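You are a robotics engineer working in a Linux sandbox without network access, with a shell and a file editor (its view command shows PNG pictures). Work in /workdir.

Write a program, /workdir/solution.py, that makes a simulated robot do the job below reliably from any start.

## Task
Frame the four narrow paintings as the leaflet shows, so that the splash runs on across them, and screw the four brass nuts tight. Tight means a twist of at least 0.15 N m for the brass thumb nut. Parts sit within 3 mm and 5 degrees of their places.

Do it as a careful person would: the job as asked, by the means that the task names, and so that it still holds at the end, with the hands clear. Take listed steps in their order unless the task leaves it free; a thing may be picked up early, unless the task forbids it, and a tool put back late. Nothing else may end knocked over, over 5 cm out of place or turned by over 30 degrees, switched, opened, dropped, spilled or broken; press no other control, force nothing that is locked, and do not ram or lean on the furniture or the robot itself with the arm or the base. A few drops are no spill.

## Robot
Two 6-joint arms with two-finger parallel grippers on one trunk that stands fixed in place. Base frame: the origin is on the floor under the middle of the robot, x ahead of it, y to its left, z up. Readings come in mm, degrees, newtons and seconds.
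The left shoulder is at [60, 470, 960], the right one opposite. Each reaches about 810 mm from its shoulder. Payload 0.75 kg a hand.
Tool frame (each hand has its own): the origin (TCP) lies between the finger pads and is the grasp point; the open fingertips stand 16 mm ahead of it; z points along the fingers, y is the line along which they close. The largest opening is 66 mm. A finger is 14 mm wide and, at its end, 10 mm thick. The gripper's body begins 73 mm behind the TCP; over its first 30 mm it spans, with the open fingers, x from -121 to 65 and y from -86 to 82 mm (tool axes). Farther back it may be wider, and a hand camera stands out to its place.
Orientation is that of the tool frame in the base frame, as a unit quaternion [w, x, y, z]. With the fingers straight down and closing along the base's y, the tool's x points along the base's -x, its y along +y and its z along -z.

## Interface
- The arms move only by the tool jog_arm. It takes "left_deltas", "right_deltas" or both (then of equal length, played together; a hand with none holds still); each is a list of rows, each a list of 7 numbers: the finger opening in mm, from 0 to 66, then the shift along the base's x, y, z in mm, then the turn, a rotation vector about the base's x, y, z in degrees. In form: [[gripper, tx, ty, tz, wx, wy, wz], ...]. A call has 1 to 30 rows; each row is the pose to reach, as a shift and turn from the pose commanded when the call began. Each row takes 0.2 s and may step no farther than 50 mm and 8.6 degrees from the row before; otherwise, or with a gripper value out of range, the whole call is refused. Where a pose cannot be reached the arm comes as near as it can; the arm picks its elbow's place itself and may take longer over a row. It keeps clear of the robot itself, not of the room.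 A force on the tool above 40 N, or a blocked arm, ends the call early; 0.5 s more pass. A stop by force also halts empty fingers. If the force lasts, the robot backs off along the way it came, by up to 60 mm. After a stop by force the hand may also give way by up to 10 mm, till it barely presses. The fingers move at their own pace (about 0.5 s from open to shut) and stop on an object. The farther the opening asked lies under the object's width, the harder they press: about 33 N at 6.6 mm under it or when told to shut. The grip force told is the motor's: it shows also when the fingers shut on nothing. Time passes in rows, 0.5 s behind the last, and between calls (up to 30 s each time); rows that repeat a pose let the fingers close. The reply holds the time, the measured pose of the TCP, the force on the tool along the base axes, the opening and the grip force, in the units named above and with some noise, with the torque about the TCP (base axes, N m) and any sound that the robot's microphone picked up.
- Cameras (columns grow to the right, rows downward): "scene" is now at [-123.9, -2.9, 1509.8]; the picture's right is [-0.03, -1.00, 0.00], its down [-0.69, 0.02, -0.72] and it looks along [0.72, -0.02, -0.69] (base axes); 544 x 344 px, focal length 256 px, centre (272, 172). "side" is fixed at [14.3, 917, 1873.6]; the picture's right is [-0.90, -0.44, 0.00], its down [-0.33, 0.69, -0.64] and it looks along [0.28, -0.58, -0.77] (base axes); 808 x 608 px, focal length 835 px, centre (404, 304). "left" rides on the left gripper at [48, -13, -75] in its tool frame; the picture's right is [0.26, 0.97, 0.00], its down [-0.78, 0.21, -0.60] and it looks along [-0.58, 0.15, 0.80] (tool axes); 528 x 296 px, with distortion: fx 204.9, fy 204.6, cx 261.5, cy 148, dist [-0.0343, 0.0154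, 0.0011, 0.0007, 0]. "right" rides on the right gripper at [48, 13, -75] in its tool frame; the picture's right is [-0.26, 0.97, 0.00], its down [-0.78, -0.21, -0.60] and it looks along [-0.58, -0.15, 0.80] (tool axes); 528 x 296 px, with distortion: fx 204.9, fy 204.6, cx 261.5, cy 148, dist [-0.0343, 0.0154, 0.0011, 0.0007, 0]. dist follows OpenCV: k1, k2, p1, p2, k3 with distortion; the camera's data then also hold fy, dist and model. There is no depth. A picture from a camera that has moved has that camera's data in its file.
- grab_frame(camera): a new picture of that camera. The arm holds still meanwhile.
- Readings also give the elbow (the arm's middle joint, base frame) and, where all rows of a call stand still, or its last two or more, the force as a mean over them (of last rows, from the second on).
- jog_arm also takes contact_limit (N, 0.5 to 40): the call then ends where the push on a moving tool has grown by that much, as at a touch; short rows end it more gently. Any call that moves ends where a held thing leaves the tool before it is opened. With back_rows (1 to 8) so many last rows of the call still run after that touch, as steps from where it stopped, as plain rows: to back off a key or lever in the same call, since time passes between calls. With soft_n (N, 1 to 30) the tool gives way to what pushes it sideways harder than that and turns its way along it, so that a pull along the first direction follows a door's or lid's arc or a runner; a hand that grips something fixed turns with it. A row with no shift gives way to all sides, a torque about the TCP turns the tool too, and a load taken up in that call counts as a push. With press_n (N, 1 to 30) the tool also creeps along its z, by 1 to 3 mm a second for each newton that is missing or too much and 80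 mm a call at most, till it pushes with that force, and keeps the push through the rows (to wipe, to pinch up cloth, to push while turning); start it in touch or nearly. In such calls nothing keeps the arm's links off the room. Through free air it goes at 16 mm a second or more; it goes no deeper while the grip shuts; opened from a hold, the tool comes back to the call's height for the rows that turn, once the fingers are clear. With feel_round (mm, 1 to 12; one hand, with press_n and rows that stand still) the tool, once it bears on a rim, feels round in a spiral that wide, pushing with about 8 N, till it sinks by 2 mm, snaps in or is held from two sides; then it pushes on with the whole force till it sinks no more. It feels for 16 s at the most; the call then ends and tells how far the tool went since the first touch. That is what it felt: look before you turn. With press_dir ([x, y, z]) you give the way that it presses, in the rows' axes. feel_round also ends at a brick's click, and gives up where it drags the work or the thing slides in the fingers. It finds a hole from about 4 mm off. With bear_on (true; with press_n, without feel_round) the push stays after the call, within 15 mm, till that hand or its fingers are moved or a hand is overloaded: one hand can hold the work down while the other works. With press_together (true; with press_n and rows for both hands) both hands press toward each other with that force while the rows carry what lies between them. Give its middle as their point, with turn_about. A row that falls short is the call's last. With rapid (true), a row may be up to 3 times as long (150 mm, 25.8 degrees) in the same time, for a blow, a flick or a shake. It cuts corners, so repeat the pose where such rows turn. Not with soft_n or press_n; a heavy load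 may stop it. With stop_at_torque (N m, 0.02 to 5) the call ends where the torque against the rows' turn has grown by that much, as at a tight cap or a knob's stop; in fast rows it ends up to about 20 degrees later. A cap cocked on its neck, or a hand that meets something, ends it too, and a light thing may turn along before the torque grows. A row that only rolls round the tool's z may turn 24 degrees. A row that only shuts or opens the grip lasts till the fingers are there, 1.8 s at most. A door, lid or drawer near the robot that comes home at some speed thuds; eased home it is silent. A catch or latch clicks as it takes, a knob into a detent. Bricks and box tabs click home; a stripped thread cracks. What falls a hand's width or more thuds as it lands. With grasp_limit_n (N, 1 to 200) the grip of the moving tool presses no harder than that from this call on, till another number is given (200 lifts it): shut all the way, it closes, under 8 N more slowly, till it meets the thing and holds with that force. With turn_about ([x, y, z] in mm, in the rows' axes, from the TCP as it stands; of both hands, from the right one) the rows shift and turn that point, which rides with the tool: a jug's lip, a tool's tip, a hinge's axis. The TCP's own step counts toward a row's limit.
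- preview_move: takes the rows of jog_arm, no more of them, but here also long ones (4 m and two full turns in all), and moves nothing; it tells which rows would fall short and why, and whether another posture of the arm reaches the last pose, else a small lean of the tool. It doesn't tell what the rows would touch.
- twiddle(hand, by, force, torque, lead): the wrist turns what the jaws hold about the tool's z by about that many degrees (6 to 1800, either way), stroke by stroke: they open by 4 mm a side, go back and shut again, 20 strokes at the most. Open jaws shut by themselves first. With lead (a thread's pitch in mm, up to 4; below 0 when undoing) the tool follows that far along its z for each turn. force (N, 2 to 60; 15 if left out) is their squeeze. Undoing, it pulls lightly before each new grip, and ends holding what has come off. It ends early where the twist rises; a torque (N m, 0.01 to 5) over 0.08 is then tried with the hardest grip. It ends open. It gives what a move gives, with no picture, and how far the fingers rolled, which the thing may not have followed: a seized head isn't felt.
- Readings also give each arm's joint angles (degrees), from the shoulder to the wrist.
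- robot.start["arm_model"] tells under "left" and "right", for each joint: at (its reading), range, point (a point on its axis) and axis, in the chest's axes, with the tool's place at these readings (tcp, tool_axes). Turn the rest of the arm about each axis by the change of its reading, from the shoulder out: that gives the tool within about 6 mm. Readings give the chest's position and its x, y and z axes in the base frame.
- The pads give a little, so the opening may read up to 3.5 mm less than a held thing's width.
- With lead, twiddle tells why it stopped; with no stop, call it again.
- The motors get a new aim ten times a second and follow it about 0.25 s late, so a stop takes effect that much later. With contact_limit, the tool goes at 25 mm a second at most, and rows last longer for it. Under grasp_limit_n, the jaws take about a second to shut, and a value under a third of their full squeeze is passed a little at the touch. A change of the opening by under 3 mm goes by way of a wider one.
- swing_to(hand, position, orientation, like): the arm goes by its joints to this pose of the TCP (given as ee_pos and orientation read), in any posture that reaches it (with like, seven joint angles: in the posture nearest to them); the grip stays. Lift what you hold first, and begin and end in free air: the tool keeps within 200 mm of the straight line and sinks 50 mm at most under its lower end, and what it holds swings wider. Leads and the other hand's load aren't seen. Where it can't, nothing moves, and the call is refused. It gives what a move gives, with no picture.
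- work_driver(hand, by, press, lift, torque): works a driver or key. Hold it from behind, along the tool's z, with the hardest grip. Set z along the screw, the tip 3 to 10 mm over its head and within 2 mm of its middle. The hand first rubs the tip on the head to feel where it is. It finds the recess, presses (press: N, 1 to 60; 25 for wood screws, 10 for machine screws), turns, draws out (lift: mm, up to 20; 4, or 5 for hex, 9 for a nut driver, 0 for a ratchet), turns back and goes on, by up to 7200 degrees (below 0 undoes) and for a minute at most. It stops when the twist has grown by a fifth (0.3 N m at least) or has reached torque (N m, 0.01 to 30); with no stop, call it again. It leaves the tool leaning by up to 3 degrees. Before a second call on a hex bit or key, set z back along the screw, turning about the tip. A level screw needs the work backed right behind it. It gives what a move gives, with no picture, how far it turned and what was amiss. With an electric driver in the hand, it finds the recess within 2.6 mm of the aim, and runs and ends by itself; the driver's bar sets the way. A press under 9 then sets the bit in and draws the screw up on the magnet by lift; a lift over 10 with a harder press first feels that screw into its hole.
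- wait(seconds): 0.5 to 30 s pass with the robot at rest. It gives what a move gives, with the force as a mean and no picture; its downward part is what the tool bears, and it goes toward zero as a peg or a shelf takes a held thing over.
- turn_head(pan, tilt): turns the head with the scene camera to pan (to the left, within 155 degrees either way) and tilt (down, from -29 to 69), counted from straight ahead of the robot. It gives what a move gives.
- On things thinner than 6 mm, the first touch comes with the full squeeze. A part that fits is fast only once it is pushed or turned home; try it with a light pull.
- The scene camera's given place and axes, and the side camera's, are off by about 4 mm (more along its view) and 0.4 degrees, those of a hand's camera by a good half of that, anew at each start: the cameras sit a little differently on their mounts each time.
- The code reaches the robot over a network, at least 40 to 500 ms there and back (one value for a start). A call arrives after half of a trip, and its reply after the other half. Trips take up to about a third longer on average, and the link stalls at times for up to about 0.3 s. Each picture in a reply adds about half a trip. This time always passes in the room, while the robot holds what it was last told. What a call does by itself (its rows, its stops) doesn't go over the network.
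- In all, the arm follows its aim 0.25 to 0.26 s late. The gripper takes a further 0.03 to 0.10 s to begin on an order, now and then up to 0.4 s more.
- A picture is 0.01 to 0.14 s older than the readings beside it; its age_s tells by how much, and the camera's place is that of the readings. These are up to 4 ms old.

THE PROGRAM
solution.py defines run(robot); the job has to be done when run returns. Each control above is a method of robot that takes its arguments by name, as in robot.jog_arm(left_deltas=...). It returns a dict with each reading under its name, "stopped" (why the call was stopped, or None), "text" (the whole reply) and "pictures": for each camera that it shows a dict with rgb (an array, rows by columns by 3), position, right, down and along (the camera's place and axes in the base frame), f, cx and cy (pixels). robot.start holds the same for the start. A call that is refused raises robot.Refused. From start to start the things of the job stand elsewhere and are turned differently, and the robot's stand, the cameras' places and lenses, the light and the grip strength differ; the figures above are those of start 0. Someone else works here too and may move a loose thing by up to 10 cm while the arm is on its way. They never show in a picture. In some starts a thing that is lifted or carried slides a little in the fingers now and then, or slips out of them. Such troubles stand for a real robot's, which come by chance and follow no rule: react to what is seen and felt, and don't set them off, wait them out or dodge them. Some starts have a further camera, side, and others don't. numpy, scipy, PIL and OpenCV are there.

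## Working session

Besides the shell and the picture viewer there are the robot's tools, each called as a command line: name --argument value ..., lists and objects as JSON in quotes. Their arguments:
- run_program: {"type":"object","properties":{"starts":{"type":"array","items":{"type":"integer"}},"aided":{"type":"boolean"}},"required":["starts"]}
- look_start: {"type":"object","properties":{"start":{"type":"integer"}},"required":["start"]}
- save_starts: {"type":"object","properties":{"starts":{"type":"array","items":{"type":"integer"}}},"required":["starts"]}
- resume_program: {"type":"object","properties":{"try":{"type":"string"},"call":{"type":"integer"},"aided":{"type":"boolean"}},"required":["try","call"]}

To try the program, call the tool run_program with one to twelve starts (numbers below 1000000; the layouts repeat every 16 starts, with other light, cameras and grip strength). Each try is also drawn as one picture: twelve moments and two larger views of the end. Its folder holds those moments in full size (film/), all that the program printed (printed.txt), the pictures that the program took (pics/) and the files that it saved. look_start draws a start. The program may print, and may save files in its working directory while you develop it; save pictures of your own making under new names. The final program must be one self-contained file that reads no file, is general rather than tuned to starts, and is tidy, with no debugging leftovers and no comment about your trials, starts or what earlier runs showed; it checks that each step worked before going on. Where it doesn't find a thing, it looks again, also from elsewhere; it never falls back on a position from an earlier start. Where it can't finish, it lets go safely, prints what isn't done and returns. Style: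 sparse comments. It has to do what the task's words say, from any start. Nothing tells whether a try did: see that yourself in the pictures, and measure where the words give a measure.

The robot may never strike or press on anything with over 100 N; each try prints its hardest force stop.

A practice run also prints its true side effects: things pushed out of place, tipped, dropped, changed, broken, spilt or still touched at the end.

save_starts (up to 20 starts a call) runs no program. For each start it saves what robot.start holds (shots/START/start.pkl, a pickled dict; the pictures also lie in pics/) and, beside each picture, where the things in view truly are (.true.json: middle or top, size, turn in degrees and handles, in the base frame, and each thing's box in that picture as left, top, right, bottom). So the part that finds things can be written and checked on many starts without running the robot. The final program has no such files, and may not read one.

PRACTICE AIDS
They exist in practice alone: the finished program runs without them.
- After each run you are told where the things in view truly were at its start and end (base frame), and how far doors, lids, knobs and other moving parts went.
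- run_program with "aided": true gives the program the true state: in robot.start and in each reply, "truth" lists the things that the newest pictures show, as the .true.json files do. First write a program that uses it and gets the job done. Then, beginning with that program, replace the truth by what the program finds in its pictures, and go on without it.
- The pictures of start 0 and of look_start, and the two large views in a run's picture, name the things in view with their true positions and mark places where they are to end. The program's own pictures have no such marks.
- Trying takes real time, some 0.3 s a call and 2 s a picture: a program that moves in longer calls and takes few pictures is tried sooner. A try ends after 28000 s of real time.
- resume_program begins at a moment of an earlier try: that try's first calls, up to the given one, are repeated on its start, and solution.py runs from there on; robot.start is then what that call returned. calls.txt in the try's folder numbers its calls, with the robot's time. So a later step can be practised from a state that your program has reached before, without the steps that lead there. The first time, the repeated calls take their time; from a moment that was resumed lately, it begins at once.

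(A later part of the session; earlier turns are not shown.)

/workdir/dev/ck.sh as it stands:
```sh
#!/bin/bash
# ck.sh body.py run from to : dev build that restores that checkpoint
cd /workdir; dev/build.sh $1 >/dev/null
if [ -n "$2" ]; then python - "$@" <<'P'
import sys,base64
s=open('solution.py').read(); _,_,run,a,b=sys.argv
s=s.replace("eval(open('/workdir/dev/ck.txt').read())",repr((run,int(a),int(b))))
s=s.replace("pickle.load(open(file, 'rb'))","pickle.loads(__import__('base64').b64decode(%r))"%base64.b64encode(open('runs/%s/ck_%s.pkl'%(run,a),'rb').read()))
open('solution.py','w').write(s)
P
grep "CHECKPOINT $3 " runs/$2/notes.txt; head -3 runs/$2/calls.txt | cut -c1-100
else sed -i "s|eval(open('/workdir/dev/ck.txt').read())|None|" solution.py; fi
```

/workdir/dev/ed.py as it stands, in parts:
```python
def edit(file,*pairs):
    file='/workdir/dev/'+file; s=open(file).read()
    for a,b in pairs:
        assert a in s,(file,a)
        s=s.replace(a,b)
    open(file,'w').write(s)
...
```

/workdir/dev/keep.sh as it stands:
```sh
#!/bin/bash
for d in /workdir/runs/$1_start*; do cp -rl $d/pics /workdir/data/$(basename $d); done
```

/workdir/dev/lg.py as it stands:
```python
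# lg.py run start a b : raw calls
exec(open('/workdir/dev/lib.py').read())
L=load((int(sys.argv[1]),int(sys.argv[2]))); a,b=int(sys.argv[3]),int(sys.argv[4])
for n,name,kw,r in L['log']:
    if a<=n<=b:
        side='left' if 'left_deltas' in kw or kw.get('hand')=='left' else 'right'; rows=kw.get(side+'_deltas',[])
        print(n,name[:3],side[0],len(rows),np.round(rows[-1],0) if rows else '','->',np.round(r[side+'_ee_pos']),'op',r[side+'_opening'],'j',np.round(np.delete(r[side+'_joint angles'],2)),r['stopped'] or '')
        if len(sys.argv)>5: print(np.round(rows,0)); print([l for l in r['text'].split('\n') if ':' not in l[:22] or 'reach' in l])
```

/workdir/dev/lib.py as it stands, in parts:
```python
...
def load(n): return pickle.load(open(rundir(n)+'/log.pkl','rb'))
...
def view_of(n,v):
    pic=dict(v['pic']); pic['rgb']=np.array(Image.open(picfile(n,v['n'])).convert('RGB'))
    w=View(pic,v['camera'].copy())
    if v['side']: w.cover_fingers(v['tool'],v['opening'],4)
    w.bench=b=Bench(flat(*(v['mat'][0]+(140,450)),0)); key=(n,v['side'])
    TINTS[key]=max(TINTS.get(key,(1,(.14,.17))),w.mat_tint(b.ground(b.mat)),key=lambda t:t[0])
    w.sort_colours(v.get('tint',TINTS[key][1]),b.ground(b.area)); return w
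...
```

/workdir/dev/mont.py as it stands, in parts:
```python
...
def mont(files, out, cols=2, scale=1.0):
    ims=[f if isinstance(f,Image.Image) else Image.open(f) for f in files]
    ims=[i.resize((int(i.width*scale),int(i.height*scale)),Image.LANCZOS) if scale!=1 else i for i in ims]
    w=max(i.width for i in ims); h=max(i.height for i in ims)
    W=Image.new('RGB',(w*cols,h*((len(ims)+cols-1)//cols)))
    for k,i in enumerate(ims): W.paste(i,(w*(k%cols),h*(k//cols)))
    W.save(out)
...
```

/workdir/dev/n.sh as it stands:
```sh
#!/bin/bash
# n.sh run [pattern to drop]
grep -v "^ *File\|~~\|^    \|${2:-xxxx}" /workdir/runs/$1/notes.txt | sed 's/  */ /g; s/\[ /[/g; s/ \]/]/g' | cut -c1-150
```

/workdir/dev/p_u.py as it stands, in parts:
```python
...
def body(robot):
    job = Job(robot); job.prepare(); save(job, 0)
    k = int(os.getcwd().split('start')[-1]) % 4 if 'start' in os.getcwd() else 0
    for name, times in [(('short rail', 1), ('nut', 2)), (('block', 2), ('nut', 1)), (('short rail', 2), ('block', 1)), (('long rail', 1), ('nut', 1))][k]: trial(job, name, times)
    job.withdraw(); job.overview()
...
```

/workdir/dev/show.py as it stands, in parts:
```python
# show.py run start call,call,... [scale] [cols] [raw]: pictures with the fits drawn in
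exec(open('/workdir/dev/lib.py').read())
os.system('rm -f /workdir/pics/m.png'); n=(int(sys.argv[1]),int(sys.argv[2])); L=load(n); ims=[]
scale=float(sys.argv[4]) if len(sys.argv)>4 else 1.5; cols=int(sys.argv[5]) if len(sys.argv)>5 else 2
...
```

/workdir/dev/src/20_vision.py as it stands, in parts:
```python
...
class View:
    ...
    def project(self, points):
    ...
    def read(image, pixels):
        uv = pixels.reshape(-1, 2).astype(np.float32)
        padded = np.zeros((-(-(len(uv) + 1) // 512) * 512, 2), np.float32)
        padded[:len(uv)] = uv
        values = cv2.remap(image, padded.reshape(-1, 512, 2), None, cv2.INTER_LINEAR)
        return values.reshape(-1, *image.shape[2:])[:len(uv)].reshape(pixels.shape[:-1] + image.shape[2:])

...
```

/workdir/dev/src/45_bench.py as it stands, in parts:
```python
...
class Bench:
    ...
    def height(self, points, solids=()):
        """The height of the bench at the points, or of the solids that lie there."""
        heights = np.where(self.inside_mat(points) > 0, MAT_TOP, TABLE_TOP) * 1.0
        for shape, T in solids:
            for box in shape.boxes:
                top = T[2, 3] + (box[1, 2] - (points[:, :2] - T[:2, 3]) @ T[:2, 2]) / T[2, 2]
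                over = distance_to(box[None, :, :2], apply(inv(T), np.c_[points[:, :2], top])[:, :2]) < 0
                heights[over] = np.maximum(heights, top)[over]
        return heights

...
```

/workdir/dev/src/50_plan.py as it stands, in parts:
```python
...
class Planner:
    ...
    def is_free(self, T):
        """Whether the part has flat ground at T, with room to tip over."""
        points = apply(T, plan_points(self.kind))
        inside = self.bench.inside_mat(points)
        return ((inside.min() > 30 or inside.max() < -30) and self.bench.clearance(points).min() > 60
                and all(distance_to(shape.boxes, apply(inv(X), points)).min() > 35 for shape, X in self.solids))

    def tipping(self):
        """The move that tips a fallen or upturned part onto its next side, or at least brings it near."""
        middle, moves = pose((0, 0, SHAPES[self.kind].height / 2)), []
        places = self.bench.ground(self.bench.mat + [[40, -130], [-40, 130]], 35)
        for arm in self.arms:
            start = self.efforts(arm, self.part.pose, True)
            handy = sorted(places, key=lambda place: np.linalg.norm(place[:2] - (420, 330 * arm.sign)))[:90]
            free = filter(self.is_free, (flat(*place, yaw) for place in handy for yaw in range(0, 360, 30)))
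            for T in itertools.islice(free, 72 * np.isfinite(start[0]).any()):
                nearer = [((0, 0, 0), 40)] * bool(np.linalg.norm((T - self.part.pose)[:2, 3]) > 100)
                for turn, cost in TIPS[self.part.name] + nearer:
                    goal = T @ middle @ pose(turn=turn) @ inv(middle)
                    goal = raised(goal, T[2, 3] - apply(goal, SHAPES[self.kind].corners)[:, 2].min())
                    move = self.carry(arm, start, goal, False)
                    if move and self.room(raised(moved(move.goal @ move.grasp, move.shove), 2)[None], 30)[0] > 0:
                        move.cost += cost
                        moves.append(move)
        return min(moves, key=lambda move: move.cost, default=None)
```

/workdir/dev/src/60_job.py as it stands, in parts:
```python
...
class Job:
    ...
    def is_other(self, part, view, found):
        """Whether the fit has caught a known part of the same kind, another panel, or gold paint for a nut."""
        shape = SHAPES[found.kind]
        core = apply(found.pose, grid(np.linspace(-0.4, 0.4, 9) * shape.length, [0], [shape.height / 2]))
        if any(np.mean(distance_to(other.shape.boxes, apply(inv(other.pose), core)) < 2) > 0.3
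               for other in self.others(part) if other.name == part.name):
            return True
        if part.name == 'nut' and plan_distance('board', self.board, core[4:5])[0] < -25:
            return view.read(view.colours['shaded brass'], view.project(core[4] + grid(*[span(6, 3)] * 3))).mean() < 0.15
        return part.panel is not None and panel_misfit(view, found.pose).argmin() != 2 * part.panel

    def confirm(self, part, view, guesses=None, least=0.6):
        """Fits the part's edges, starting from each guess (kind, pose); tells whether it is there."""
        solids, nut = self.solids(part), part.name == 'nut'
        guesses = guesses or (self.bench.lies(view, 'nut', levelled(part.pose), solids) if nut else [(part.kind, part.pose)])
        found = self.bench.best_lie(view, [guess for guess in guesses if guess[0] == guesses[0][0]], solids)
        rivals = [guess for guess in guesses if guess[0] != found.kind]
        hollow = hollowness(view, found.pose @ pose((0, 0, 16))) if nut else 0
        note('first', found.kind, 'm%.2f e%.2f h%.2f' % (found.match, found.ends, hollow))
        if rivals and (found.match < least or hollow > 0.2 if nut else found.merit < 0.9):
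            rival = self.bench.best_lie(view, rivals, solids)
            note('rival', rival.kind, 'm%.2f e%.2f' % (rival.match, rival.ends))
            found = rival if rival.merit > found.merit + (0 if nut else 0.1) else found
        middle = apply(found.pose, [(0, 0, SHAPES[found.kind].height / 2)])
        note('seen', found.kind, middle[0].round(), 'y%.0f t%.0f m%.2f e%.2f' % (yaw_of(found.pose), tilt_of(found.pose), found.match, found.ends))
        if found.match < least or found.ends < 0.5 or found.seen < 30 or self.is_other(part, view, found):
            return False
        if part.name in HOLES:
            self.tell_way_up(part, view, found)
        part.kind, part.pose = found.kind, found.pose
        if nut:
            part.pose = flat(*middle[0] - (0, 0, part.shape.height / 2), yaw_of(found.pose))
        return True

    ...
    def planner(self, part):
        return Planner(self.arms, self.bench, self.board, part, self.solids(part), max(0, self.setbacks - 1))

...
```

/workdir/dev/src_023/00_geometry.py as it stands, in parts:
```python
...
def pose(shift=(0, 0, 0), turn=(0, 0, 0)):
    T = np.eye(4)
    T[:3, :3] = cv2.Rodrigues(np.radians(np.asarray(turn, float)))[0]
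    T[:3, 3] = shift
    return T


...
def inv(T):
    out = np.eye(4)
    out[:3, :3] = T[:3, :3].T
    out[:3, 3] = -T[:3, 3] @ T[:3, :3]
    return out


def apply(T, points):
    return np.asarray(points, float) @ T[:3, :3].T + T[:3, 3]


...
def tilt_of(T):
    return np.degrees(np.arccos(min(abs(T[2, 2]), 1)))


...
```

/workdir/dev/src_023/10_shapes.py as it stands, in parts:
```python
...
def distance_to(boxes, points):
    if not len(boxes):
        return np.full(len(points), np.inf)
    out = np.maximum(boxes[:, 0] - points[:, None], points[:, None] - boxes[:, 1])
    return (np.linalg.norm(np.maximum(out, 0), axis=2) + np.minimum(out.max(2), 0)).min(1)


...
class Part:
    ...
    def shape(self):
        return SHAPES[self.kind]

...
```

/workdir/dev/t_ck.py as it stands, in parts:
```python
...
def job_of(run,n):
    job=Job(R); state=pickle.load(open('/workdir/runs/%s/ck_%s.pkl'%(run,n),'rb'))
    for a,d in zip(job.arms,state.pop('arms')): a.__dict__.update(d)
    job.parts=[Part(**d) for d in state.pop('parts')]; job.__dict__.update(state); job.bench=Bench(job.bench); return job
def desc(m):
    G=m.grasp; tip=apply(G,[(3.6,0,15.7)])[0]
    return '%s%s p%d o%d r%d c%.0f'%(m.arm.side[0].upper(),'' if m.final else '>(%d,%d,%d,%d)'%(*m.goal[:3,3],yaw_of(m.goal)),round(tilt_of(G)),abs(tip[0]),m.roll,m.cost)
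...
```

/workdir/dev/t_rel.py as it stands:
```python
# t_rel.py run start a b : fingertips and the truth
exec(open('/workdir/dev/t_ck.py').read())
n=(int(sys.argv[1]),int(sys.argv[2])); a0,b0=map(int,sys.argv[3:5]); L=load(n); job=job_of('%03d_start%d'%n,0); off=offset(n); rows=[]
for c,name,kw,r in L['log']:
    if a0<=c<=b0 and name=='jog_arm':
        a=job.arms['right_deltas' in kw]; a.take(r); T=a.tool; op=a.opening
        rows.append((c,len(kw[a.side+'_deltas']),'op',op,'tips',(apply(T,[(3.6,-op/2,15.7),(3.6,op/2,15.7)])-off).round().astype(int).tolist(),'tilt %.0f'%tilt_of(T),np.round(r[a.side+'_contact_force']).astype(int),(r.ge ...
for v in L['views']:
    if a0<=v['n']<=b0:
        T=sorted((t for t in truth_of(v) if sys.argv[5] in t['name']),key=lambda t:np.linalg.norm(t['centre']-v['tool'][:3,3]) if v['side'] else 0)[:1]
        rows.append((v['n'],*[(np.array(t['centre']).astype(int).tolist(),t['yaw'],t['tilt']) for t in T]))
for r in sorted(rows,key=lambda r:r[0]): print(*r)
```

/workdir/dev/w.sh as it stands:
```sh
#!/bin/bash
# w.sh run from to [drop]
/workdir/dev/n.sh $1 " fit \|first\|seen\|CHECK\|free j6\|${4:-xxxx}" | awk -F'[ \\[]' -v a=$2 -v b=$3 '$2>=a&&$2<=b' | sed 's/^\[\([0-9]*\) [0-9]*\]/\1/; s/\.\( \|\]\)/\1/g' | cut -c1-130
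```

```bash
cd /workdir; dev/n.sh 024_start48 " fit " | awk -F'[ \\[]' '$2>=69&&$2<=115' | grep -v "first\|plan" | cut -c1-110 | head -48;  dev/n.sh 024_start57 " fit " | awk -F'[ \\[]' '$2>=60' | cut -c1-110; python - <<'E'
exec(open('dev/lib.py').read())
ims=[]
for n,cs in (((24,48),(70,73,75,78,92,95)),((24,57),(62,)),((24,35),(63,65,80))):
    L=load(n)
    for c in cs:
        v=min(L['views'],key=lambda v:abs(v['n']-c-.1)); w=view_of(n,v)
        f=max((f for f in L['fits'] if f['n']==v['n']),key=lambda f:f['match'],default=None)
        u=w.project(f['pose'][:3,3]+(0,0,8)).astype(int) if f else (264,148)
        a=np.pad(w.rgb.astype(np.uint8),((40,40),(40,40),(0,0)))[u[1]:u[1]+80,u[0]:u[0]+80]
        a=cv2.resize(a,None,fx=2.2,fy=2.2,interpolation=cv2.INTER_CUBIC); cv2.putText(a,'%d:%d'%(n[1],v['n']),(2,12),0,.45,(255,0,0)); ims.append(Image.fromarray(a))
mont(ims,'pics/m.png',5)
E
```

```text
[70 145] rival fallen nut m0.95 e0.92
[70 145] seen fallen nut [476. 443. 756.] y122 t0 m0.95 e0.92
[70 145] face 0.37 [0.31]
[70 145] => True fallen nut y-57 true [478 440 757] y29 t90
[70 145] RESULT [478 440 757] y29 t90 fallen nut
[72 148] rival fallen nut m0.92 e0.90
[72 148] seen fallen nut [476. 443. 756.] y123 t0 m0.92 e0.90
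[72 148] face 0.40 [0.31]
[72 148] => True fallen nut y-57 true [478 440 757] y29 t90
[74 153] seen nut [478. 441. 755.] y-58 t10 m0.79 e0.70
[74 153] face 0.65 [0.13]
[74 153] => True nut y-57 true [478 440 757] y29 t90
[76 157] rival fallen nut m0.95 e0.93
[76 157] seen fallen nut [476. 443. 756.] y120 t0 m0.95 e0.93
[76 157] face 0.40 [0.38]
[76 157] => True fallen nut y-59 true [478 440 757] y29 t90
[78 162] seen nut [478. 441. 755.] y-60 t8 m0.78 e0.70
[78 162] face 0.66 [0.14]
[78 162] => True nut y-60 true [478 440 757] y29 t90
[80 166] rival fallen nut m0.92 e0.87
[80 166] seen fallen nut [476. 444. 756.] y122 t0 m0.92 e0.87
[80 166] face 0.40 [0.42]
[80 166] => True fallen nut y-57 true [478 440 757] y29 t90
[82 171] seen nut [478. 441. 755.] y-58 t0 m0.73 e0.65
[82 171] face 0.59 [0.06]
[82 171] => True nut y-57 true [478 440 757] y29 t90
[82 171] TROUBLE forced a nut could not be made out
[87 177] try nut [477. 443. 746.]
[89 181] rival fallen nut m0.96 e0.93
[89 181] seen fallen nut [476. 443. 756.] y116 t0 m0.96 e0.93
[89 181] face 0.14 []
[89 181] => True fallen nut y-64 true [478 440 757] y29 t90
[92 186] rival fallen nut m0.95 e0.91
[92 186] seen fallen nut [476. 443. 756.] y119 t0 m0.95 e0.91
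[92 186] face -0.34 [0.17]
[92 186] => True fallen nut y-60 true [478 440 757] y29 t90
[95 192] rival fallen nut m0.04 e0.01
[95 192] seen fallen nut [469. 444. 756.] y1 t1 m0.04 e0.01
[95 192] => False fallen nut y-60 true [398 515 751] y-68 t90
[97 201] rival fallen nut m0.77 e0.76
[97 201] seen fallen nut [533. 535. 765.] y96 t5 m0.77 e0.76
[97 201] face -0.12 []
[97 201] => True fallen nut y-83 true [545 535 748] y-91 t0
[100 212] rival fallen nut m0.20 e0.09
[100 212] seen fallen nut [542. 533. 766.] y2 t3 m0.20 e0.09
[100 212] => False fallen nut y-83 true [545 535 748] y-91 t0
[102 220] rival fallen nut m0.71 e0.69
[102 220] seen fallen nut [545. 530. 766.] y42 t3 m0.71 e0.69
[62 146] first nut m0.73 e0.63 h0.07
[62 146] seen nut [474. 389. 754.] y0 t0 m0.73 e0.63
[62 146] face 0.95 [0.07]
[62 146] => True nut y0 true [481 396 757] y90 t90
[62 146] RESULT [481 396 757] y90 t90 nut
```

View /workdir/pics/m.png

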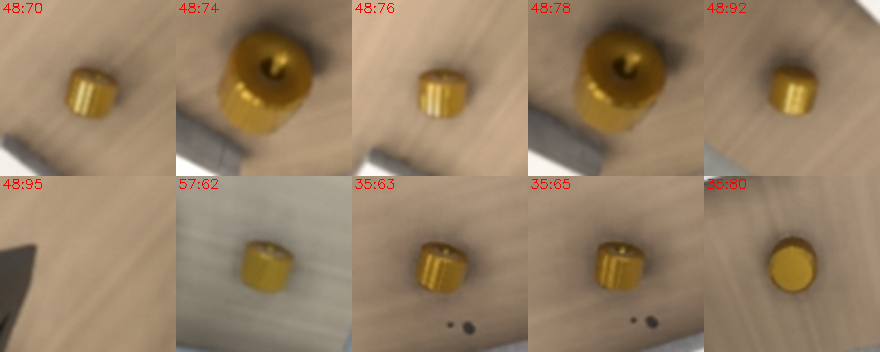

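```bash
cd /workdir; python - <<'E'
exec(open('dev/ed.py').read())
edit('src/60_job.py',
("""        if rivals and (found.match < least or hollow > 0.2 if nut else found.merit < 0.9):
""","""        if rivals and (found.merit < 0.9 or hollow > 0.2):
"""),
("""            found = rival if rival.merit > found.merit + (0 if nut else 0.1) else found
""","""            if rival.merit > found.merit + (0.1 if hollow < 0.2 else 0) and (rival.merit > 0.8 or found.match < least):
                found = rival
"""),
("""        if any(np.mean(distance_to(other.shape.boxes, apply(inv(other.pose), core)) < 2) > 0.3
""","""        near = 11 if part.name == 'nut' else 2
        if any(np.mean(distance_to(other.shape.boxes, apply(inv(other.pose), core)) < near) > 0.4
"""))
edit('src/45_bench.py',
('''"""The height of the bench at the points, or of the solids that lie there."""''','''"""The height of the bench at the points, or of the solids there that can bear something."""'''),
("""        for shape, T in solids:
            for box in shape.boxes:
                top""","""        for shape, T in solids:
            for box in shape.boxes if shape.length > 30 else ():
                top"""))
edit('src/50_plan.py',("(420, 330 * arm.sign)))[:90]","(420, 330 * arm.sign)))[:220]"))
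E
python dev/t_one.py 24 48:70:nut 48:74:nut 48:78:nut 48:82:nut 48:92:nut 57:62:nut 35:63:nut 35:80:nut 48:49:nut 48:59:nut 57:51:nut 35:52:nut| cut -c1-200;python dev/t_one.py 23 91:408:nut 91:410:nut 91:477:nut 91:489:nut 91:501:nut | cut -c1-200
python - <<'E'
exec(open('/workdir/dev/t_ck.py').read())
import time
for s in (48,57,58,35):
    job=job_of('024_start%d'%s,0)
    for name in ('short rail','block','long rail'):
        part=min((p for p in job.parts if p.kind==name), key=lambda p: p.pose[0, 3] + abs(abs(p.pose[1, 3]) - 350)); t0=time.time()
        m=job.planner(part).tipping(); print(s,name,desc(m)+' t%d'%tilt_of(m.goal) if m else None,'%.0fs'%(time.time()-t0))
E
```

```text
48:70:nut True fallen nut [-1.  1. -1.] y-57/29 t0/90 1s ['first nut m0.79 e0.75 h0.35', 'rival fallen nut m0.95 e0.92', 'face 0.37 [0.31]']
48:74:nut True fallen nut [ 1.  1. -2.] y-61/29 t0/90 1s ['first nut m0.82 e0.78 h0.12', 'rival fallen nut m0.99 e0.96', 'face 0.83 [0.68]']
48:78:nut True fallen nut [ 1.  1. -2.] y-60/29 t0/90 1s ['first nut m0.74 e0.71 h0.09', 'rival fallen nut m0.99 e0.99', 'face 0.85 [0.69]']
48:82:nut True fallen nut [ 0.  1. -2.] y-61/29 t0/90 1s ['first nut m0.82 e0.78 h0.13', 'rival fallen nut m0.92 e0.92', 'face 0.84 [0.63]']
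48:92:nut True fallen nut [-0.  1. -1.] y-60/29 t0/90 1s ['first nut m0.79 e0.76 h0.69', 'rival fallen nut m0.95 e0.91', 'face -0.34 [0.17]']
57:62:nut True fallen nut [ 1. -0. -1.] y2/90 t0/90 1s ['first nut m0.73 e0.63 h0.07', 'rival fallen nut m0.99 e0.99', 'face -0.28 []']
35:63:nut True fallen nut [-141. -159.    2.] y-28/154 t0/0 1s ['first nut m0.76 e0.75 h0.29', 'rival fallen nut m0.96 e0.95', 'face -0.31 [0.27]']
35:80:nut True nut [-78. -20.   0.] y0/154 t0/0 0s ['first nut m0.98 e0.98 h0.08', 'face 0.93 [0.08]']
48:49:nut True fallen nut [0. 2. 2.] y135/-93 t0/0 2s ['first nut m0.88 e0.81 h0.23', 'rival fallen nut m0.87 e0.86', 'face 0.27 []']
48:59:nut True nut [ 0. -1. -1.] y0/-93 t0/0 5s ['first nut m0.89 e0.72 h0.08', 'rival fallen nut m0.82 e0.83', 'face 0.60 [0.08]']
57:51:nut True nut [ 1. -3. -1.] y0/-45 t0/0 0s ['first nut m0.97 e0.92 h0.06', 'face 0.63 [0.06]']
35:52:nut True nut [-239.   -5.   -0.] y0/67 t0/0 2s ['first nut m0.91 e0.86 h0.13', 'rival fallen nut m0.79 e0.71', 'face 0.62 [0.13]']
91:408:nut True nut [-5.  2.  0.] y0/147 t0/0 0s ['first nut m1.00 e1.00 h0.04', 'face 0.92 [0.04]']
91:410:nut True nut [-5.  2. -0.] y0/147 t0/0 0s ['first nut m0.99 e0.99 h0.03', 'face 0.93 [0.03]']
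91:477:nut True nut [-44. 178.   3.] y0/89 t0/22 0s ['first nut m0.94 e0.90 h0.04', 'face 0.94 [0.04]']
91:489:nut True nut [-179. -190.   -5.] y0/63 t0/0 0s ['first nut m0.97 e0.96 h0.05', 'face 0.94 [0.05]']
91:501:nut True nut [-181. -189.   -5.] y0/63 t0/0 2s ['first nut m0.88 e0.87 h0.05', 'rival fallen nut m0.77 e0.76', 'face 0.93 [0.05]']
48 short rail R>(550,-540,747,29) p10 o68 r0 c5 t47 2s
48 block R>(549,-537,750,29) p0 o27 r6 c8 t47 2s
48 long rail L>(581,613,747,0) p10 o114 r0 c6 t47 4s
57 short rail R>(361,-584,747,-149) p0 o68 r0 c5 t47 2s
57 block R>(431,-594,750,-59) p0 o27 r0 c7 t47 4s
57 long rail L>(571,520,747,-30) p20 o114 r0 c7 t47 5s
58 short rail R>(599,-563,747,29) p10 o68 r0 c5 t47 2s
58 block R>(595,-596,750,0) p0 o27 r0 c6 t47 7s
58 long rail L>(591,556,747,-30) p20 o114 r0 c6 t47 3s
35 short rail R>(533,-613,747,-30) p0 o68 r0 c5 t47 3s
35 block R>(428,-609,750,-59) p10 o27 r0 c8 t47 4s
35 long rail R>(437,-633,747,150) p0 o114 r0 c7 t47 4s
```

```bash
cd /workdir; python - <<'E'
exec(open('dev/ed.py').read())
edit('src/60_job.py',
("found.merit + (0.1 if hollow < 0.2 else 0) and","found.merit + 0.09 and"))
edit('src/50_plan.py',("""        return ((inside.min() > 30 or inside.max() < -30) and self""","""        return ((inside.min() > 30 or inside.max() < -30 and inside.min() > -210) and self"""))
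edit('p_u.py',("[(('short rail', 1), ('nut', 2)), (('block', 2), ('nut', 1)), (('short rail', 2), ('block', 1)), (('long rail', 1), ('nut', 1))]","[(('short rail', 1), ('nut', 2)), (('block', 2), ('short rail', 1)), (('short rail', 2), ('block', 1)), (('long rail', 1), ('nut', 1))]"))
E
dev/ck.sh p_u.py
```

```text
(no output)
```

run_program --starts '[48,57,58,35]' --aided true

```text
start 48: the program ran to its end; ended at 396 s after 192 calls; force stops 1, the hardest at 43 N; side effects: none; picture: runs/025_start48/film.png
truly, at the start (base frame, mm): frame backboard middle [403.0, 45.0, 765.0], turned -90.0 degrees; mounting block middle [295.0, -216.0, 753.0], turned -82.0 degrees; narrow painting middle [489.0, 320.0, 754.0], turned 0.0 degrees; mounting block middle [381.0, -210.0, 753.0], turned -90.0 degrees; narrow painting middle [323.0, 320.0, 754.0], turned -180.0 degrees; mounting block middle [447.0, -501.0, 747.0], turned 19.0 degrees; narrow painting middle [626.0, 417.0, 754.0], turned 103.0 degrees; mounting block middle [497.0, -229.0, 753.0], turned -126.0 degrees; narrow painting middle [406.0, 320.0, 754.0], turned 0.0 degrees; long frame rail middle [552.0, 45.0, 758.0], turned -90.0 degrees; short frame rail middle [423.0, -318.0, 758.0], turned 0.0 degrees; long frame rail middle [602.0, 45.0, 758.0], turned -90.0 degrees; short frame rail middle [423.0, -370.0, 758.0], turned 0.0 degrees; brass thumb nut middle [321.0, 426.0, 754.0], turned -93.0 degrees; brass thumb nut middle [391.0, 488.0, 754.0], turned -97.0 degrees; brass thumb nut middle [545.0, 535.0, 748.0], turned -91.0 degrees
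truly, at the end (base frame, mm): frame backboard middle [403.0, 45.0, 765.0], turned -90.0 degrees; mounting block middle [295.0, -216.0, 753.0], turned -82.0 degrees; narrow painting middle [489.0, 320.0, 754.0], turned 0.0 degrees; mounting block middle [381.0, -210.0, 753.0], turned -90.0 degrees; narrow painting middle [323.0, 320.0, 754.0], turned 180.0 degrees; mounting block middle [447.0, -501.0, 747.0], turned 19.0 degrees; narrow painting middle [626.0, 417.0, 754.0], turned 103.0 degrees; mounting block middle [497.0, -229.0, 753.0], turned -126.0 degrees; narrow painting middle [406.0, 320.0, 754.0], turned 0.0 degrees; long frame rail middle [552.0, 45.0, 758.0], turned -90.0 degrees; short frame rail middle [423.0, -318.0, 758.0], turned 0.0 degrees; long frame rail middle [602.0, 45.0, 758.0], turned -90.0 degrees; short frame rail middle [589.0, -545.0, 750.0], turned 30.0 degrees; brass thumb nut middle [478.0, 449.0, 754.0], turned -43.0 degrees; brass thumb nut middle [391.0, 488.0, 754.0], turned -97.0 degrees; brass thumb nut middle [545.0, 535.0, 748.0], turned -91.0 degrees
short rail 1 fallen short rail [ 589 -545  750] y30 t90
nut 2 nut [478 449 754] y-43 t0
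calls 192 sim 396 real 611

start 57: the program ran to its end; ended at 352 s after 153 calls; force stops 0; side effects: none; picture: runs/025_start57/film.png
truly, at the start (base frame, mm): frame backboard middle [403.0, -5.0, 765.0], turned -90.0 degrees; mounting block middle [313.0, -260.0, 753.0], turned -90.0 degrees; narrow painting middle [489.0, 270.0, 754.0], turned 0.0 degrees; mounting block middle [381.0, -260.0, 753.0], turned -90.0 degrees; narrow painting middle [323.0, 270.0, 754.0], turned -180.0 degrees; mounting block middle [512.0, -247.0, 753.0], turned 170.0 degrees; narrow painting middle [560.0, 367.0, 754.0], turned 4.0 degrees; mounting block middle [571.0, -371.0, 753.0], turned 87.0 degrees; narrow painting middle [406.0, 270.0, 754.0], turned 0.0 degrees; long frame rail middle [552.0, -5.0, 758.0], turned -90.0 degrees; short frame rail middle [423.0, -368.0, 758.0], turned 0.0 degrees; long frame rail middle [602.0, -5.0, 758.0], turned -90.0 degrees; short frame rail middle [374.0, -466.0, 757.0], turned -163.0 degrees; brass thumb nut middle [345.0, 445.0, 754.0], turned 178.0 degrees; brass thumb nut middle [423.0, 521.0, 748.0], turned -54.0 degrees; brass thumb nut middle [367.0, 394.0, 754.0], turned -45.0 degrees
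truly, at the end (base frame, mm): frame backboard middle [403.0, -5.0, 765.0], turned -90.0 degrees; mounting block middle [552.0, -544.0, 747.0], turned 148.0 degrees; narrow painting middle [489.0, 270.0, 754.0], turned 0.0 degrees; mounting block middle [381.0, -260.0, 753.0], turned -90.0 degrees; narrow painting middle [323.0, 270.0, 754.0], turned 180.0 degrees; mounting block middle [512.0, -247.0, 753.0], turned 170.0 degrees; narrow painting middle [560.0, 367.0, 754.0], turned 4.0 degrees; mounting block middle [571.0, -371.0, 753.0], turned 87.0 degrees; narrow painting middle [406.0, 270.0, 754.0], turned 0.0 degrees; long frame rail middle [552.0, -5.0, 758.0], turned -90.0 degrees; short frame rail middle [481.0, -579.0, 750.0], turned 150.0 degrees; long frame rail middle [602.0, -5.0, 758.0], turned -90.0 degrees; short frame rail middle [374.0, -466.0, 757.0], turned -163.0 degrees; brass thumb nut middle [345.0, 445.0, 754.0], turned 178.0 degrees; brass thumb nut middle [423.0, 521.0, 748.0], turned -54.0 degrees; brass thumb nut middle [367.0, 394.0, 754.0], turned -46.0 degrees
block 2 block [ 552 -544  747] y148 t0
short rail 1 fallen short rail [ 481 -579  750] y150 t90
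calls 153 sim 352 real 520

start 58: the program ran to its end; ended at 338 s after 154 calls; force stops 0; side effects: none; picture: runs/025_start58/film.png
truly, at the start (base frame, mm): frame backboard middle [403.0, -5.0, 765.0], turned -90.0 degrees; mounting block middle [313.0, -260.0, 753.0], turned -90.0 degrees; narrow painting middle [655.0, 334.0, 752.0], turned -167.0 degrees; mounting block middle [430.0, -246.0, 753.0], turned 98.0 degrees; narrow painting middle [323.0, 270.0, 754.0], turned -180.0 degrees; mounting block middle [612.0, -285.0, 753.0], turned -92.0 degrees; narrow painting middle [572.0, 270.0, 754.0], turned -180.0 degrees; mounting block middle [517.0, -260.0, 753.0], turned -90.0 degrees; narrow painting middle [442.0, 315.0, 754.0], turned -56.0 degrees; long frame rail middle [552.0, -5.0, 758.0], turned -90.0 degrees; short frame rail middle [376.0, -526.0, 752.0], turned 174.0 degrees; long frame rail middle [602.0, -5.0, 758.0], turned -90.0 degrees; short frame rail middle [475.0, -393.0, 758.0], turned 24.0 degrees; brass thumb nut middle [333.0, 529.0, 748.0], turned -80.0 degrees; brass thumb nut middle [362.0, 485.0, 748.0], turned -74.0 degrees; brass thumb nut middle [588.0, 489.0, 748.0], turned -136.0 degrees
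truly, at the end (base frame, mm): frame backboard middle [403.0, -5.0, 765.0], turned -90.0 degrees; mounting block middle [334.0, -337.0, 753.0], turned -121.0 degrees; narrow painting middle [655.0, 334.0, 752.0], turned -167.0 degrees; mounting block middle [430.0, -246.0, 753.0], turned 98.0 degrees; narrow painting middle [323.0, 270.0, 754.0], turned -180.0 degrees; mounting block middle [612.0, -285.0, 753.0], turned -92.0 degrees; narrow painting middle [572.0, 270.0, 754.0], turned -180.0 degrees; mounting block middle [517.0, -260.0, 753.0], turned -90.0 degrees; narrow painting middle [442.0, 315.0, 754.0], turned -56.0 degrees; long frame rail middle [552.0, -5.0, 758.0], turned -90.0 degrees; short frame rail middle [376.0, -526.0, 752.0], turned 174.0 degrees; long frame rail middle [602.0, -5.0, 758.0], turned -90.0 degrees; short frame rail middle [598.0, -563.0, 750.0], turned 30.0 degrees; brass thumb nut middle [333.0, 529.0, 748.0], turned -80.0 degrees; brass thumb nut middle [362.0, 485.0, 748.0], turned -74.0 degrees; brass thumb nut middle [588.0, 489.0, 748.0], turned -136.0 degrees
short rail 2 fallen short rail [ 598 -563  750] y30 t90
block 1 block [ 334 -337  753] y-121 t0
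calls 154 sim 338 real 520

start 35: the program ran to its end; ended at 309 s after 138 calls; force stops 0; side effects: none; picture: runs/025_start35/film.png
truly, at the start (base frame, mm): frame backboard middle [403.0, -55.0, 765.0], turned -90.0 degrees; mounting block middle [313.0, -310.0, 753.0], turned -90.0 degrees; narrow painting middle [489.0, 220.0, 754.0], turned 0.0 degrees; mounting block middle [381.0, -310.0, 753.0], turned -90.0 degrees; narrow painting middle [323.0, 220.0, 754.0], turned -180.0 degrees; mounting block middle [449.0, -310.0, 753.0], turned -90.0 degrees; narrow painting middle [629.0, 216.0, 754.0], turned -106.0 degrees; mounting block middle [597.0, -308.0, 753.0], turned 67.0 degrees; narrow painting middle [410.0, 445.0, 752.0], turned -7.0 degrees; long frame rail middle [552.0, -55.0, 758.0], turned -90.0 degrees; short frame rail middle [423.0, -418.0, 758.0], turned 0.0 degrees; long frame rail middle [602.0, -55.0, 758.0], turned -90.0 degrees; short frame rail middle [364.0, -485.0, 758.0], turned -170.0 degrees; brass thumb nut middle [638.0, 350.0, 752.0], turned -55.0 degrees; brass thumb nut middle [548.0, 450.0, 748.0], turned 67.0 degrees; brass thumb nut middle [554.0, 360.0, 754.0], turned 154.0 degrees
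truly, at the end (base frame, mm): frame backboard middle [403.0, -55.0, 765.0], turned -90.0 degrees; mounting block middle [313.0, -310.0, 753.0], turned -90.0 degrees; narrow painting middle [489.0, 220.0, 754.0], turned 0.0 degrees; mounting block middle [381.0, -310.0, 753.0], turned -90.0 degrees; narrow painting middle [323.0, 220.0, 754.0], turned -180.0 degrees; mounting block middle [449.0, -310.0, 753.0], turned -90.0 degrees; narrow painting middle [629.0, 216.0, 754.0], turned -106.0 degrees; mounting block middle [597.0, -308.0, 753.0], turned 67.0 degrees; narrow painting middle [410.0, 445.0, 752.0], turned -7.0 degrees; long frame rail middle [581.0, -624.0, 752.0], turned 180.0 degrees; short frame rail middle [423.0, -418.0, 758.0], turned 0.0 degrees; long frame rail middle [602.0, -55.0, 758.0], turned -90.0 degrees; short frame rail middle [364.0, -485.0, 758.0], turned -170.0 degrees; brass thumb nut middle [638.0, 350.0, 752.0], turned -55.0 degrees; brass thumb nut middle [548.0, 450.0, 748.0], turned 67.0 degrees; brass thumb nut middle [554.0, 360.0, 754.0], turned 154.0 degrees
long rail 1 long rail [ 581 -624  752] y180 t0
nut 1 nut [554 360 754] y154 t0
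calls 138 sim 308 real 472
```

```bash
cd /workdir; dev/keep.sh 025 >/dev/null 2>&1; for s in 48 57 58 35; do echo == $s; dev/w.sh 025_start$s 40 200 | grep "TRIAL\|RESULT\|TROUB\|back\|forced" | cut -c1-100; done; python dev/t_rel.py 25 58 66 84 short | cut -c1-120
```

```text
== 48
41 TRIAL short rail 1
47 forced short rail right>(541,-524,747,29) p10 o67 r0 c5 at [421 -367 745] 47.0
56 RESULT [553 -543 750] y31 t90 fallen short rail
62 back fallen short rail right>(584,-538,748,29) p10 o9 r0 c6 at [551 -540 738] 47.0
71 RESULT [591 -551 750] y30 t90 fallen short rail
77 back fallen short rail right>(584,-538,748,29) p10 o10 r0 c6 at [589 -548 738] 47.0
86 RESULT [591 -548 750] y31 t90 fallen short rail
92 back fallen short rail right>(584,-538,748,29) p10 o10 r0 c6 at [590 -544 738] 47.0
101 RESULT [589 -546 750] y29 t90 fallen short rail
107 back fallen short rail right>(584,-538,748,29) p10 o11 r0 c6 at [588 -543 738] 47.0
116 RESULT [589 -545 750] y30 t90 fallen short rail
116 TRIAL nut 2
131 forced nut left>(328,447,755,0) p42 o0 r0 c18 at [319 427 745] 70.0
140 RESULT [344 445 757] y90 t90 fallen nut
147 TROUBLE forced the left arm stopped in row 4 (left hand): the force on the tool passed its limit
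164 TROUBLE a nut could not be made out
178 back fallen nut left>(481,439,753,-59) p28 o2 r0 c6 at [341 448 746] 70.0
187 RESULT [478 449 754] y-43 t0 nut
== 57
41 TRIAL block 2
47 forced block right>(543,-552,750,-30) p0 o27 r0 c7 at [305 -266 746] 47.0
56 RESULT [554 -545 747] y147 t0 block
62 forced block right>(543,-552,750,-30) p0 o26 r0 c6 at [547 -551 741] 47.0
71 RESULT [552 -544 747] y148 t0 block
71 TRIAL short rail 1
77 forced short rail right>(475,-584,747,-30) p0 o66 r0 c5 at [416 -375 746] 47.0
86 RESULT [477 -591 750] y-30 t90 fallen short rail
92 back fallen short rail right>(439,-585,748,150) p0 o10 r0 c6 at [469 -598 739] 47.0
103 RESULT [452 -574 750] y151 t90 fallen short rail
109 back fallen short rail right>(474,-585,748,150) p0 o10 r0 c6 at [445 -581 739] 47.0
118 RESULT [483 -578 750] y150 t90 fallen short rail
124 back fallen short rail right>(474,-585,748,150) p0 o9 r0 c6 at [476 -585 739] 47.0
133 RESULT [485 -575 750] y150 t90 fallen short rail
139 back fallen short rail right>(474,-585,748,150) p0 o9 r0 c6 at [478 -582 739] 47.0
148 RESULT [481 -579 750] y150 t90 fallen short rail
== 58
41 TRIAL short rail 2
47 forced short rail right>(529,-598,747,-149) p0 o67 r0 c5 at [483 -399 746] 47.0
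57 RESULT [517 -580 750] y-151 t90 fallen short rail
63 forced fallen short rail right>(599,-562,748,-149) p0 o10 r0 c6 at [524 -586 737] 47.0
72 RESULT [598 -563 750] y-151 t90 fallen short rail
79 back fallen short rail right>(599,-562,748,29) p0 o9 r0 c6 at [603 -569 737] 47.0
89 RESULT [594 -556 750] y32 t90 fallen short rail
95 back fallen short rail right>(599,-562,748,29) p0 o11 r0 c6 at [602 -562 737] 47.0
104 RESULT [595 -559 750] y30 t90 fallen short rail
110 back fallen short rail right>(599,-562,748,29) p0 o10 r0 c6 at [604 -566 737] 47.0
119 RESULT [598 -565 750] y28 t90 fallen short rail
125 back fallen short rail right>(599,-562,748,29) p0 o11 r0 c6 at [605 -571 737] 47.0
134 RESULT [598 -563 750] y30 t90 fallen short rail
134 TRIAL block 1
140 forced block right>(345,-342,756,59) p0 o27 r0 c6 at [323 -265 746] 47.0
149 RESULT [334 -337 753] y-121 t0 block
== 35
42 TRIAL long rail 1
48 forced long rail right>(574,-632,747,0) p10 o115 r0 c5 at [544 -60 746] 47.0
57 RESULT [583 -641 750] y180 t90 fallen long rail
63 back fallen long rail right>(574,-648,748,0) p0 o10 r0 c5 at [575 -646 739] 47.0
72 RESULT [580 -647 750] y180 t90 fallen long rail
78 back fallen long rail right>(574,-648,748,0) p0 o11 r0 c5 at [573 -652 739] 47.0
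87 RESULT [581 -624 752] y180 t0 long rail
87 TRIAL nut 1
95 forced nut left>(321,443,749,0) p42 o2 r0 c18 at [303 443 740] 70.0
104 RESULT [548 450 748] y67 t0 fallen nut
110 back fallen nut left>(399,268,746,150) p0 o0 r0 c40 at [334 441 739] 0.0
118 RESULT [554 360 754] y154 t0 fallen nut
124 back fallen nut left>(476,343,752,29) p20 o1 r0 c16 at [398 270 746] 58.0
133 RESULT [554 360 754] y154 t0 nut
66 4 op 22.9 tips [[580, -567, 763], [572, -553, 746]] tilt 47 [ 0  0 -1] 
67 4 op 22.6 tips [[581, -567, 763], [574, -553, 746]] tilt 47 [-5  2  6] 
68 2 op 28.0 tips [[584, -569, 768], [575, -553, 747]] tilt 48 [-3 -1  3] 
69 8 op 28.0 tips [[569, -542, 767], [560, -525, 747]] tilt 48 [-1  0  0] 
70 4 op 28.0 tips [[568, -541, 787], [559, -525, 767]] tilt 47 [-2 -1  0] 
71 11 op 66.1 tips [[513, -618, 855], [480, -561, 855]] tilt 0 [ 4 -2  0] 
72 ([598, -563, 750], -151.0, 90)
73 5 op 66.1 tips [[509, -563, 850], [568, -534, 854]] tilt 5 [-6  1  1] 
74 15 op 66.1 tips [[645, -486, 848], [677, -544, 855]] tilt 10 [6 0 1] 
75 ([598, -563, 750], -151.0, 90)
76 11 op 42.0 tips [[588, -542, 774], [609, -579, 774]] tilt 0 [-5  1 -2] 
77 ([598, -563, 750], -151.0, 90)
78 6 op 42.0 tips [[588, -540, 743], [609, -576, 743]] tilt 1 [-3  0 -1] 
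79 2 op 23.0 tips [[593, -548, 743], [604, -568, 743]] tilt 0 [1 0 0] 
80 8 op 23.0 tips [[568, -561, 810], [579, -545, 798]] tilt 30 [14  0 -3] 
81 11 op 23.0 tips [[581, -565, 791], [573, -551, 774]] tilt 47 [-1 -1 -1] 
82 ([589, -549, 788], 30.0, 43)
83 4 op 23.0 tips [[580, -565, 765], [573, -551, 749]] tilt 46 [-1  1 -1] 
84 4 op 23.0 tips [[581, -565, 762], [573, -551, 746]] tilt 47 [-5  0  6] 
```

```bash
cd /workdir; dev/n.sh 025_start48 " fit " | awk -F'[ \\[]' '$2>=116&&$2<=178' | grep -v "first\|face\|rival" | cut -c1-100 | sed 's/^\[\([0-9]*\) [0-9]*\]/\1/' | grep -v "=> True" | head -60; python dev/t_rel.py 25 48 143 147 nut | cut -c1-150; python dev/lg.py 25 48 147 147
```

```text
116 seen short rail [589. -514. 752.] y30 t1 m0.39 e0.33
116 => False short rail y29 true [589 -545 750] y30 t90
116 seen fallen short rail [586. -542. 749.] y30 t0 m0.88 e0.88
116 RESULT [589 -545 750] y30 t90 fallen short rail
116 TRIAL nut 2
119 seen fallen nut [319. 430. 757.] y131 t0 m0.85 e0.85
119 seen painting [321. 322. 754.] y-90 t0 m0.92 e0.88
123 seen nut [318. 428. 753.] y131 t0 m0.99 e0.99
127 seen nut [318. 429. 753.] y0 t9 m0.89 e0.83
127 seen painting [320. 323. 754.] y-90 t0 m0.96 e0.95
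129 seen nut [319. 427. 753.] y0 t0 m0.93 e0.86
131 grip 19.5 [0.2 1.2 -0.7]
131 forced nut left>(328,447,755,0) p42 o0 r0 c18 at [319. 427. 745.] 70.0
140 seen fallen nut [342. 448. 756.] y1 t0 m0.90 e0.84
140 RESULT [344 445 757] y90 t90 fallen nut
142 seen fallen nut [341. 448. 756.] y2 t0 m0.97 e0.95
144 seen fallen nut [342. 447. 755.] y180 t0 m0.93 e0.91
147 STOP jog_arm stopped in row 4 (left hand): the force on the tool passed its limit at 43 N 
147 TROUBLE forced the left arm stopped in row 4 (left hand): the force on the tool passed its
152 plan fallen nut left>(481,439,753,-59) p28 o0 r0 c7 at [342. 447. 744.]
154 seen fallen nut [342. 447. 756.] y-0 t0 m0.93 e0.89
154 plan fallen nut left>(292,447,752,180) p28 o0 r-24 c25 at [342. 447. 746.]
156 seen fallen nut [342. 448. 754.] y-178 t0 m0.91 e0.86
156 plan fallen nut left>(481,439,753,-59) p28 o0 r0 c7 at [342. 448. 744.]
158 seen nut [343. 448. 752.] y-0 t6 m0.83 e0.83
158 plan nut left p0 o3 r0 c1 at [343. 448. 744.]
160 seen fallen nut [342. 448. 755.] y-1 t0 m0.88 e0.82
160 plan fallen nut left>(481,439,753,-59) p28 o0 r0 c7 at [342. 448. 745.]
162 seen fallen nut [341. 448. 756.] y3 t0 m0.94 e0.93
162 plan fallen nut left>(292,447,752,180) p28 o0 r-24 c25 at [341. 448. 746.]
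164 seen fallen nut [342. 448. 755.] y180 t0 m1.00 e1.00
164 TROUBLE a nut could not be made out
170 try nut [340. 444. 746.]
172 seen fallen nut [341. 447. 756.] y0 t0 m0.96 e0.96
172 plan fallen nut left>(292,447,752,180) p28 o0 r-24 c25 at [341. 447. 746.]
174 seen fallen nut [341. 447. 756.] y-1 t0 m0.89 e0.89
174 plan fallen nut left>(481,439,753,-59) p28 o0 r0 c6 at [341. 447. 746.]
176 seen fallen nut [341. 448. 756.] y2 t0 m0.93 e0.89
178 grip 19.5 [-1.7 0.9 -1.9]
178 back fallen nut left>(481,439,753,-59) p28 o2 r0 c6 at [341. 448. 746.] 70.0
143 12 op 25.6 tips [[345, 434, 781], [344, 457, 791]] tilt 36 [0 1 1] 
144 ([344, 445, 757], 90.0, 90)
145 6 op 24.5 tips [[346, 433, 750], [345, 456, 760]] tilt 36 [-15  -1  19] 
146 4 op 24.5 tips [[346, 433, 750], [345, 456, 760]] tilt 37 [-15  -1  23] 
147 4 op 25.4 tips [[346, 433, 750], [345, 457, 761]] tilt 37 [-6  0 14] stopped in row 4 (left hand): the force 
147 jog l 4 [26.  0.  0. -2.  0. -0. -0.] -> [340. 463. 772.] op 25.4 j [ 25.  19. 150. -95.  35. 119.] stopped in row 4 (left hand): the force on the tool passed its limit at 43 N (the readings are from after the stop); the commanded pose is now the measured one
```

```bash
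cd /workdir; cat > dev/crop2.py <<'E'
# crop2.py run start:call,call ... : crops round the best fit
exec(open('/workdir/dev/lib.py').read())
ims=[]
for a in sys.argv[2:]:
    s,cs=a.split(':'); n=(int(sys.argv[1]),int(s)); L=load(n)
    for c in map(int,cs.split(',')):
        v=min(L['views'],key=lambda v:abs(v['n']-c-.1)); w=view_of(n,v)
        f=max((f for f in L['fits'] if f['n']==v['n'] and 'nut' in f['members'][0][0]),key=lambda f:f['match'],default=None)
        u=w.project(f['pose'][:3,3]+(0,0,8)).astype(int) if f else (264,148)
        a=np.pad(w.rgb.astype(np.uint8),((35,35),(35,35),(0,0)))[u[1]:u[1]+70,u[0]:u[0]+70]
        a=cv2.resize(a,None,fx=2.1,fy=2.1,interpolation=cv2.INTER_CUBIC); cv2.putText(a,'%d:%d'%(n[1],v['n']),(2,12),0,.45,(255,0,0)); ims.append(Image.fromarray(a))
mont(ims,'/workdir/pics/m.png',6)
E
python dev/crop2.py 25 48:119,140,142,144,154,156,158,160,162,164,174,176 35:104,106,108,118,120,122; dev/n.sh 025_start48 " fit " | awk -F'[ \\[]' '$2>=140&&$2<=178' | grep face | sed 's/^\[\([0-9]*\) [0-9]*\]/\1/' | tr '\n' ';'; echo;  dev/n.sh 025_start35 " fit " | awk -F'[ \\[]' '$2>=104' | grep "face\|=>" | sed 's/^\[\([0-9]*\) [0-9]*\]/\1/; s/true.*//' | tr '\n' ';'
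```

```text
140 face -0.31 [0.22];142 face -0.33 [0.28];144 face 0.72 [0.86];154 face -0.33 [0.2];156 face 0.74 [0.92];158 face 0.96 [0.13];160 face -0.34 [0.38];162 face -0.33 [0.24];164 face 0.72 [0.79];172 face -0.35 [0.23];174 face -0.34 [0.32];176 face 0.06 [];
104 face -0.29 [];104 => True fallen nut y1 ;106 face -0.32 [0.23];106 => True fallen nut y179 ;108 face -0.29 [];108 => True fallen nut y179 ;118 face 0.38 [0.35];118 => True fallen nut y-28 ;120 face 0.38 [0.35];120 => True fallen nut y-30 ;122 face -0.03 [];122 => True fallen nut y-28 ;133 face 0.93 [0.04];133 => True nut y0 ;
```

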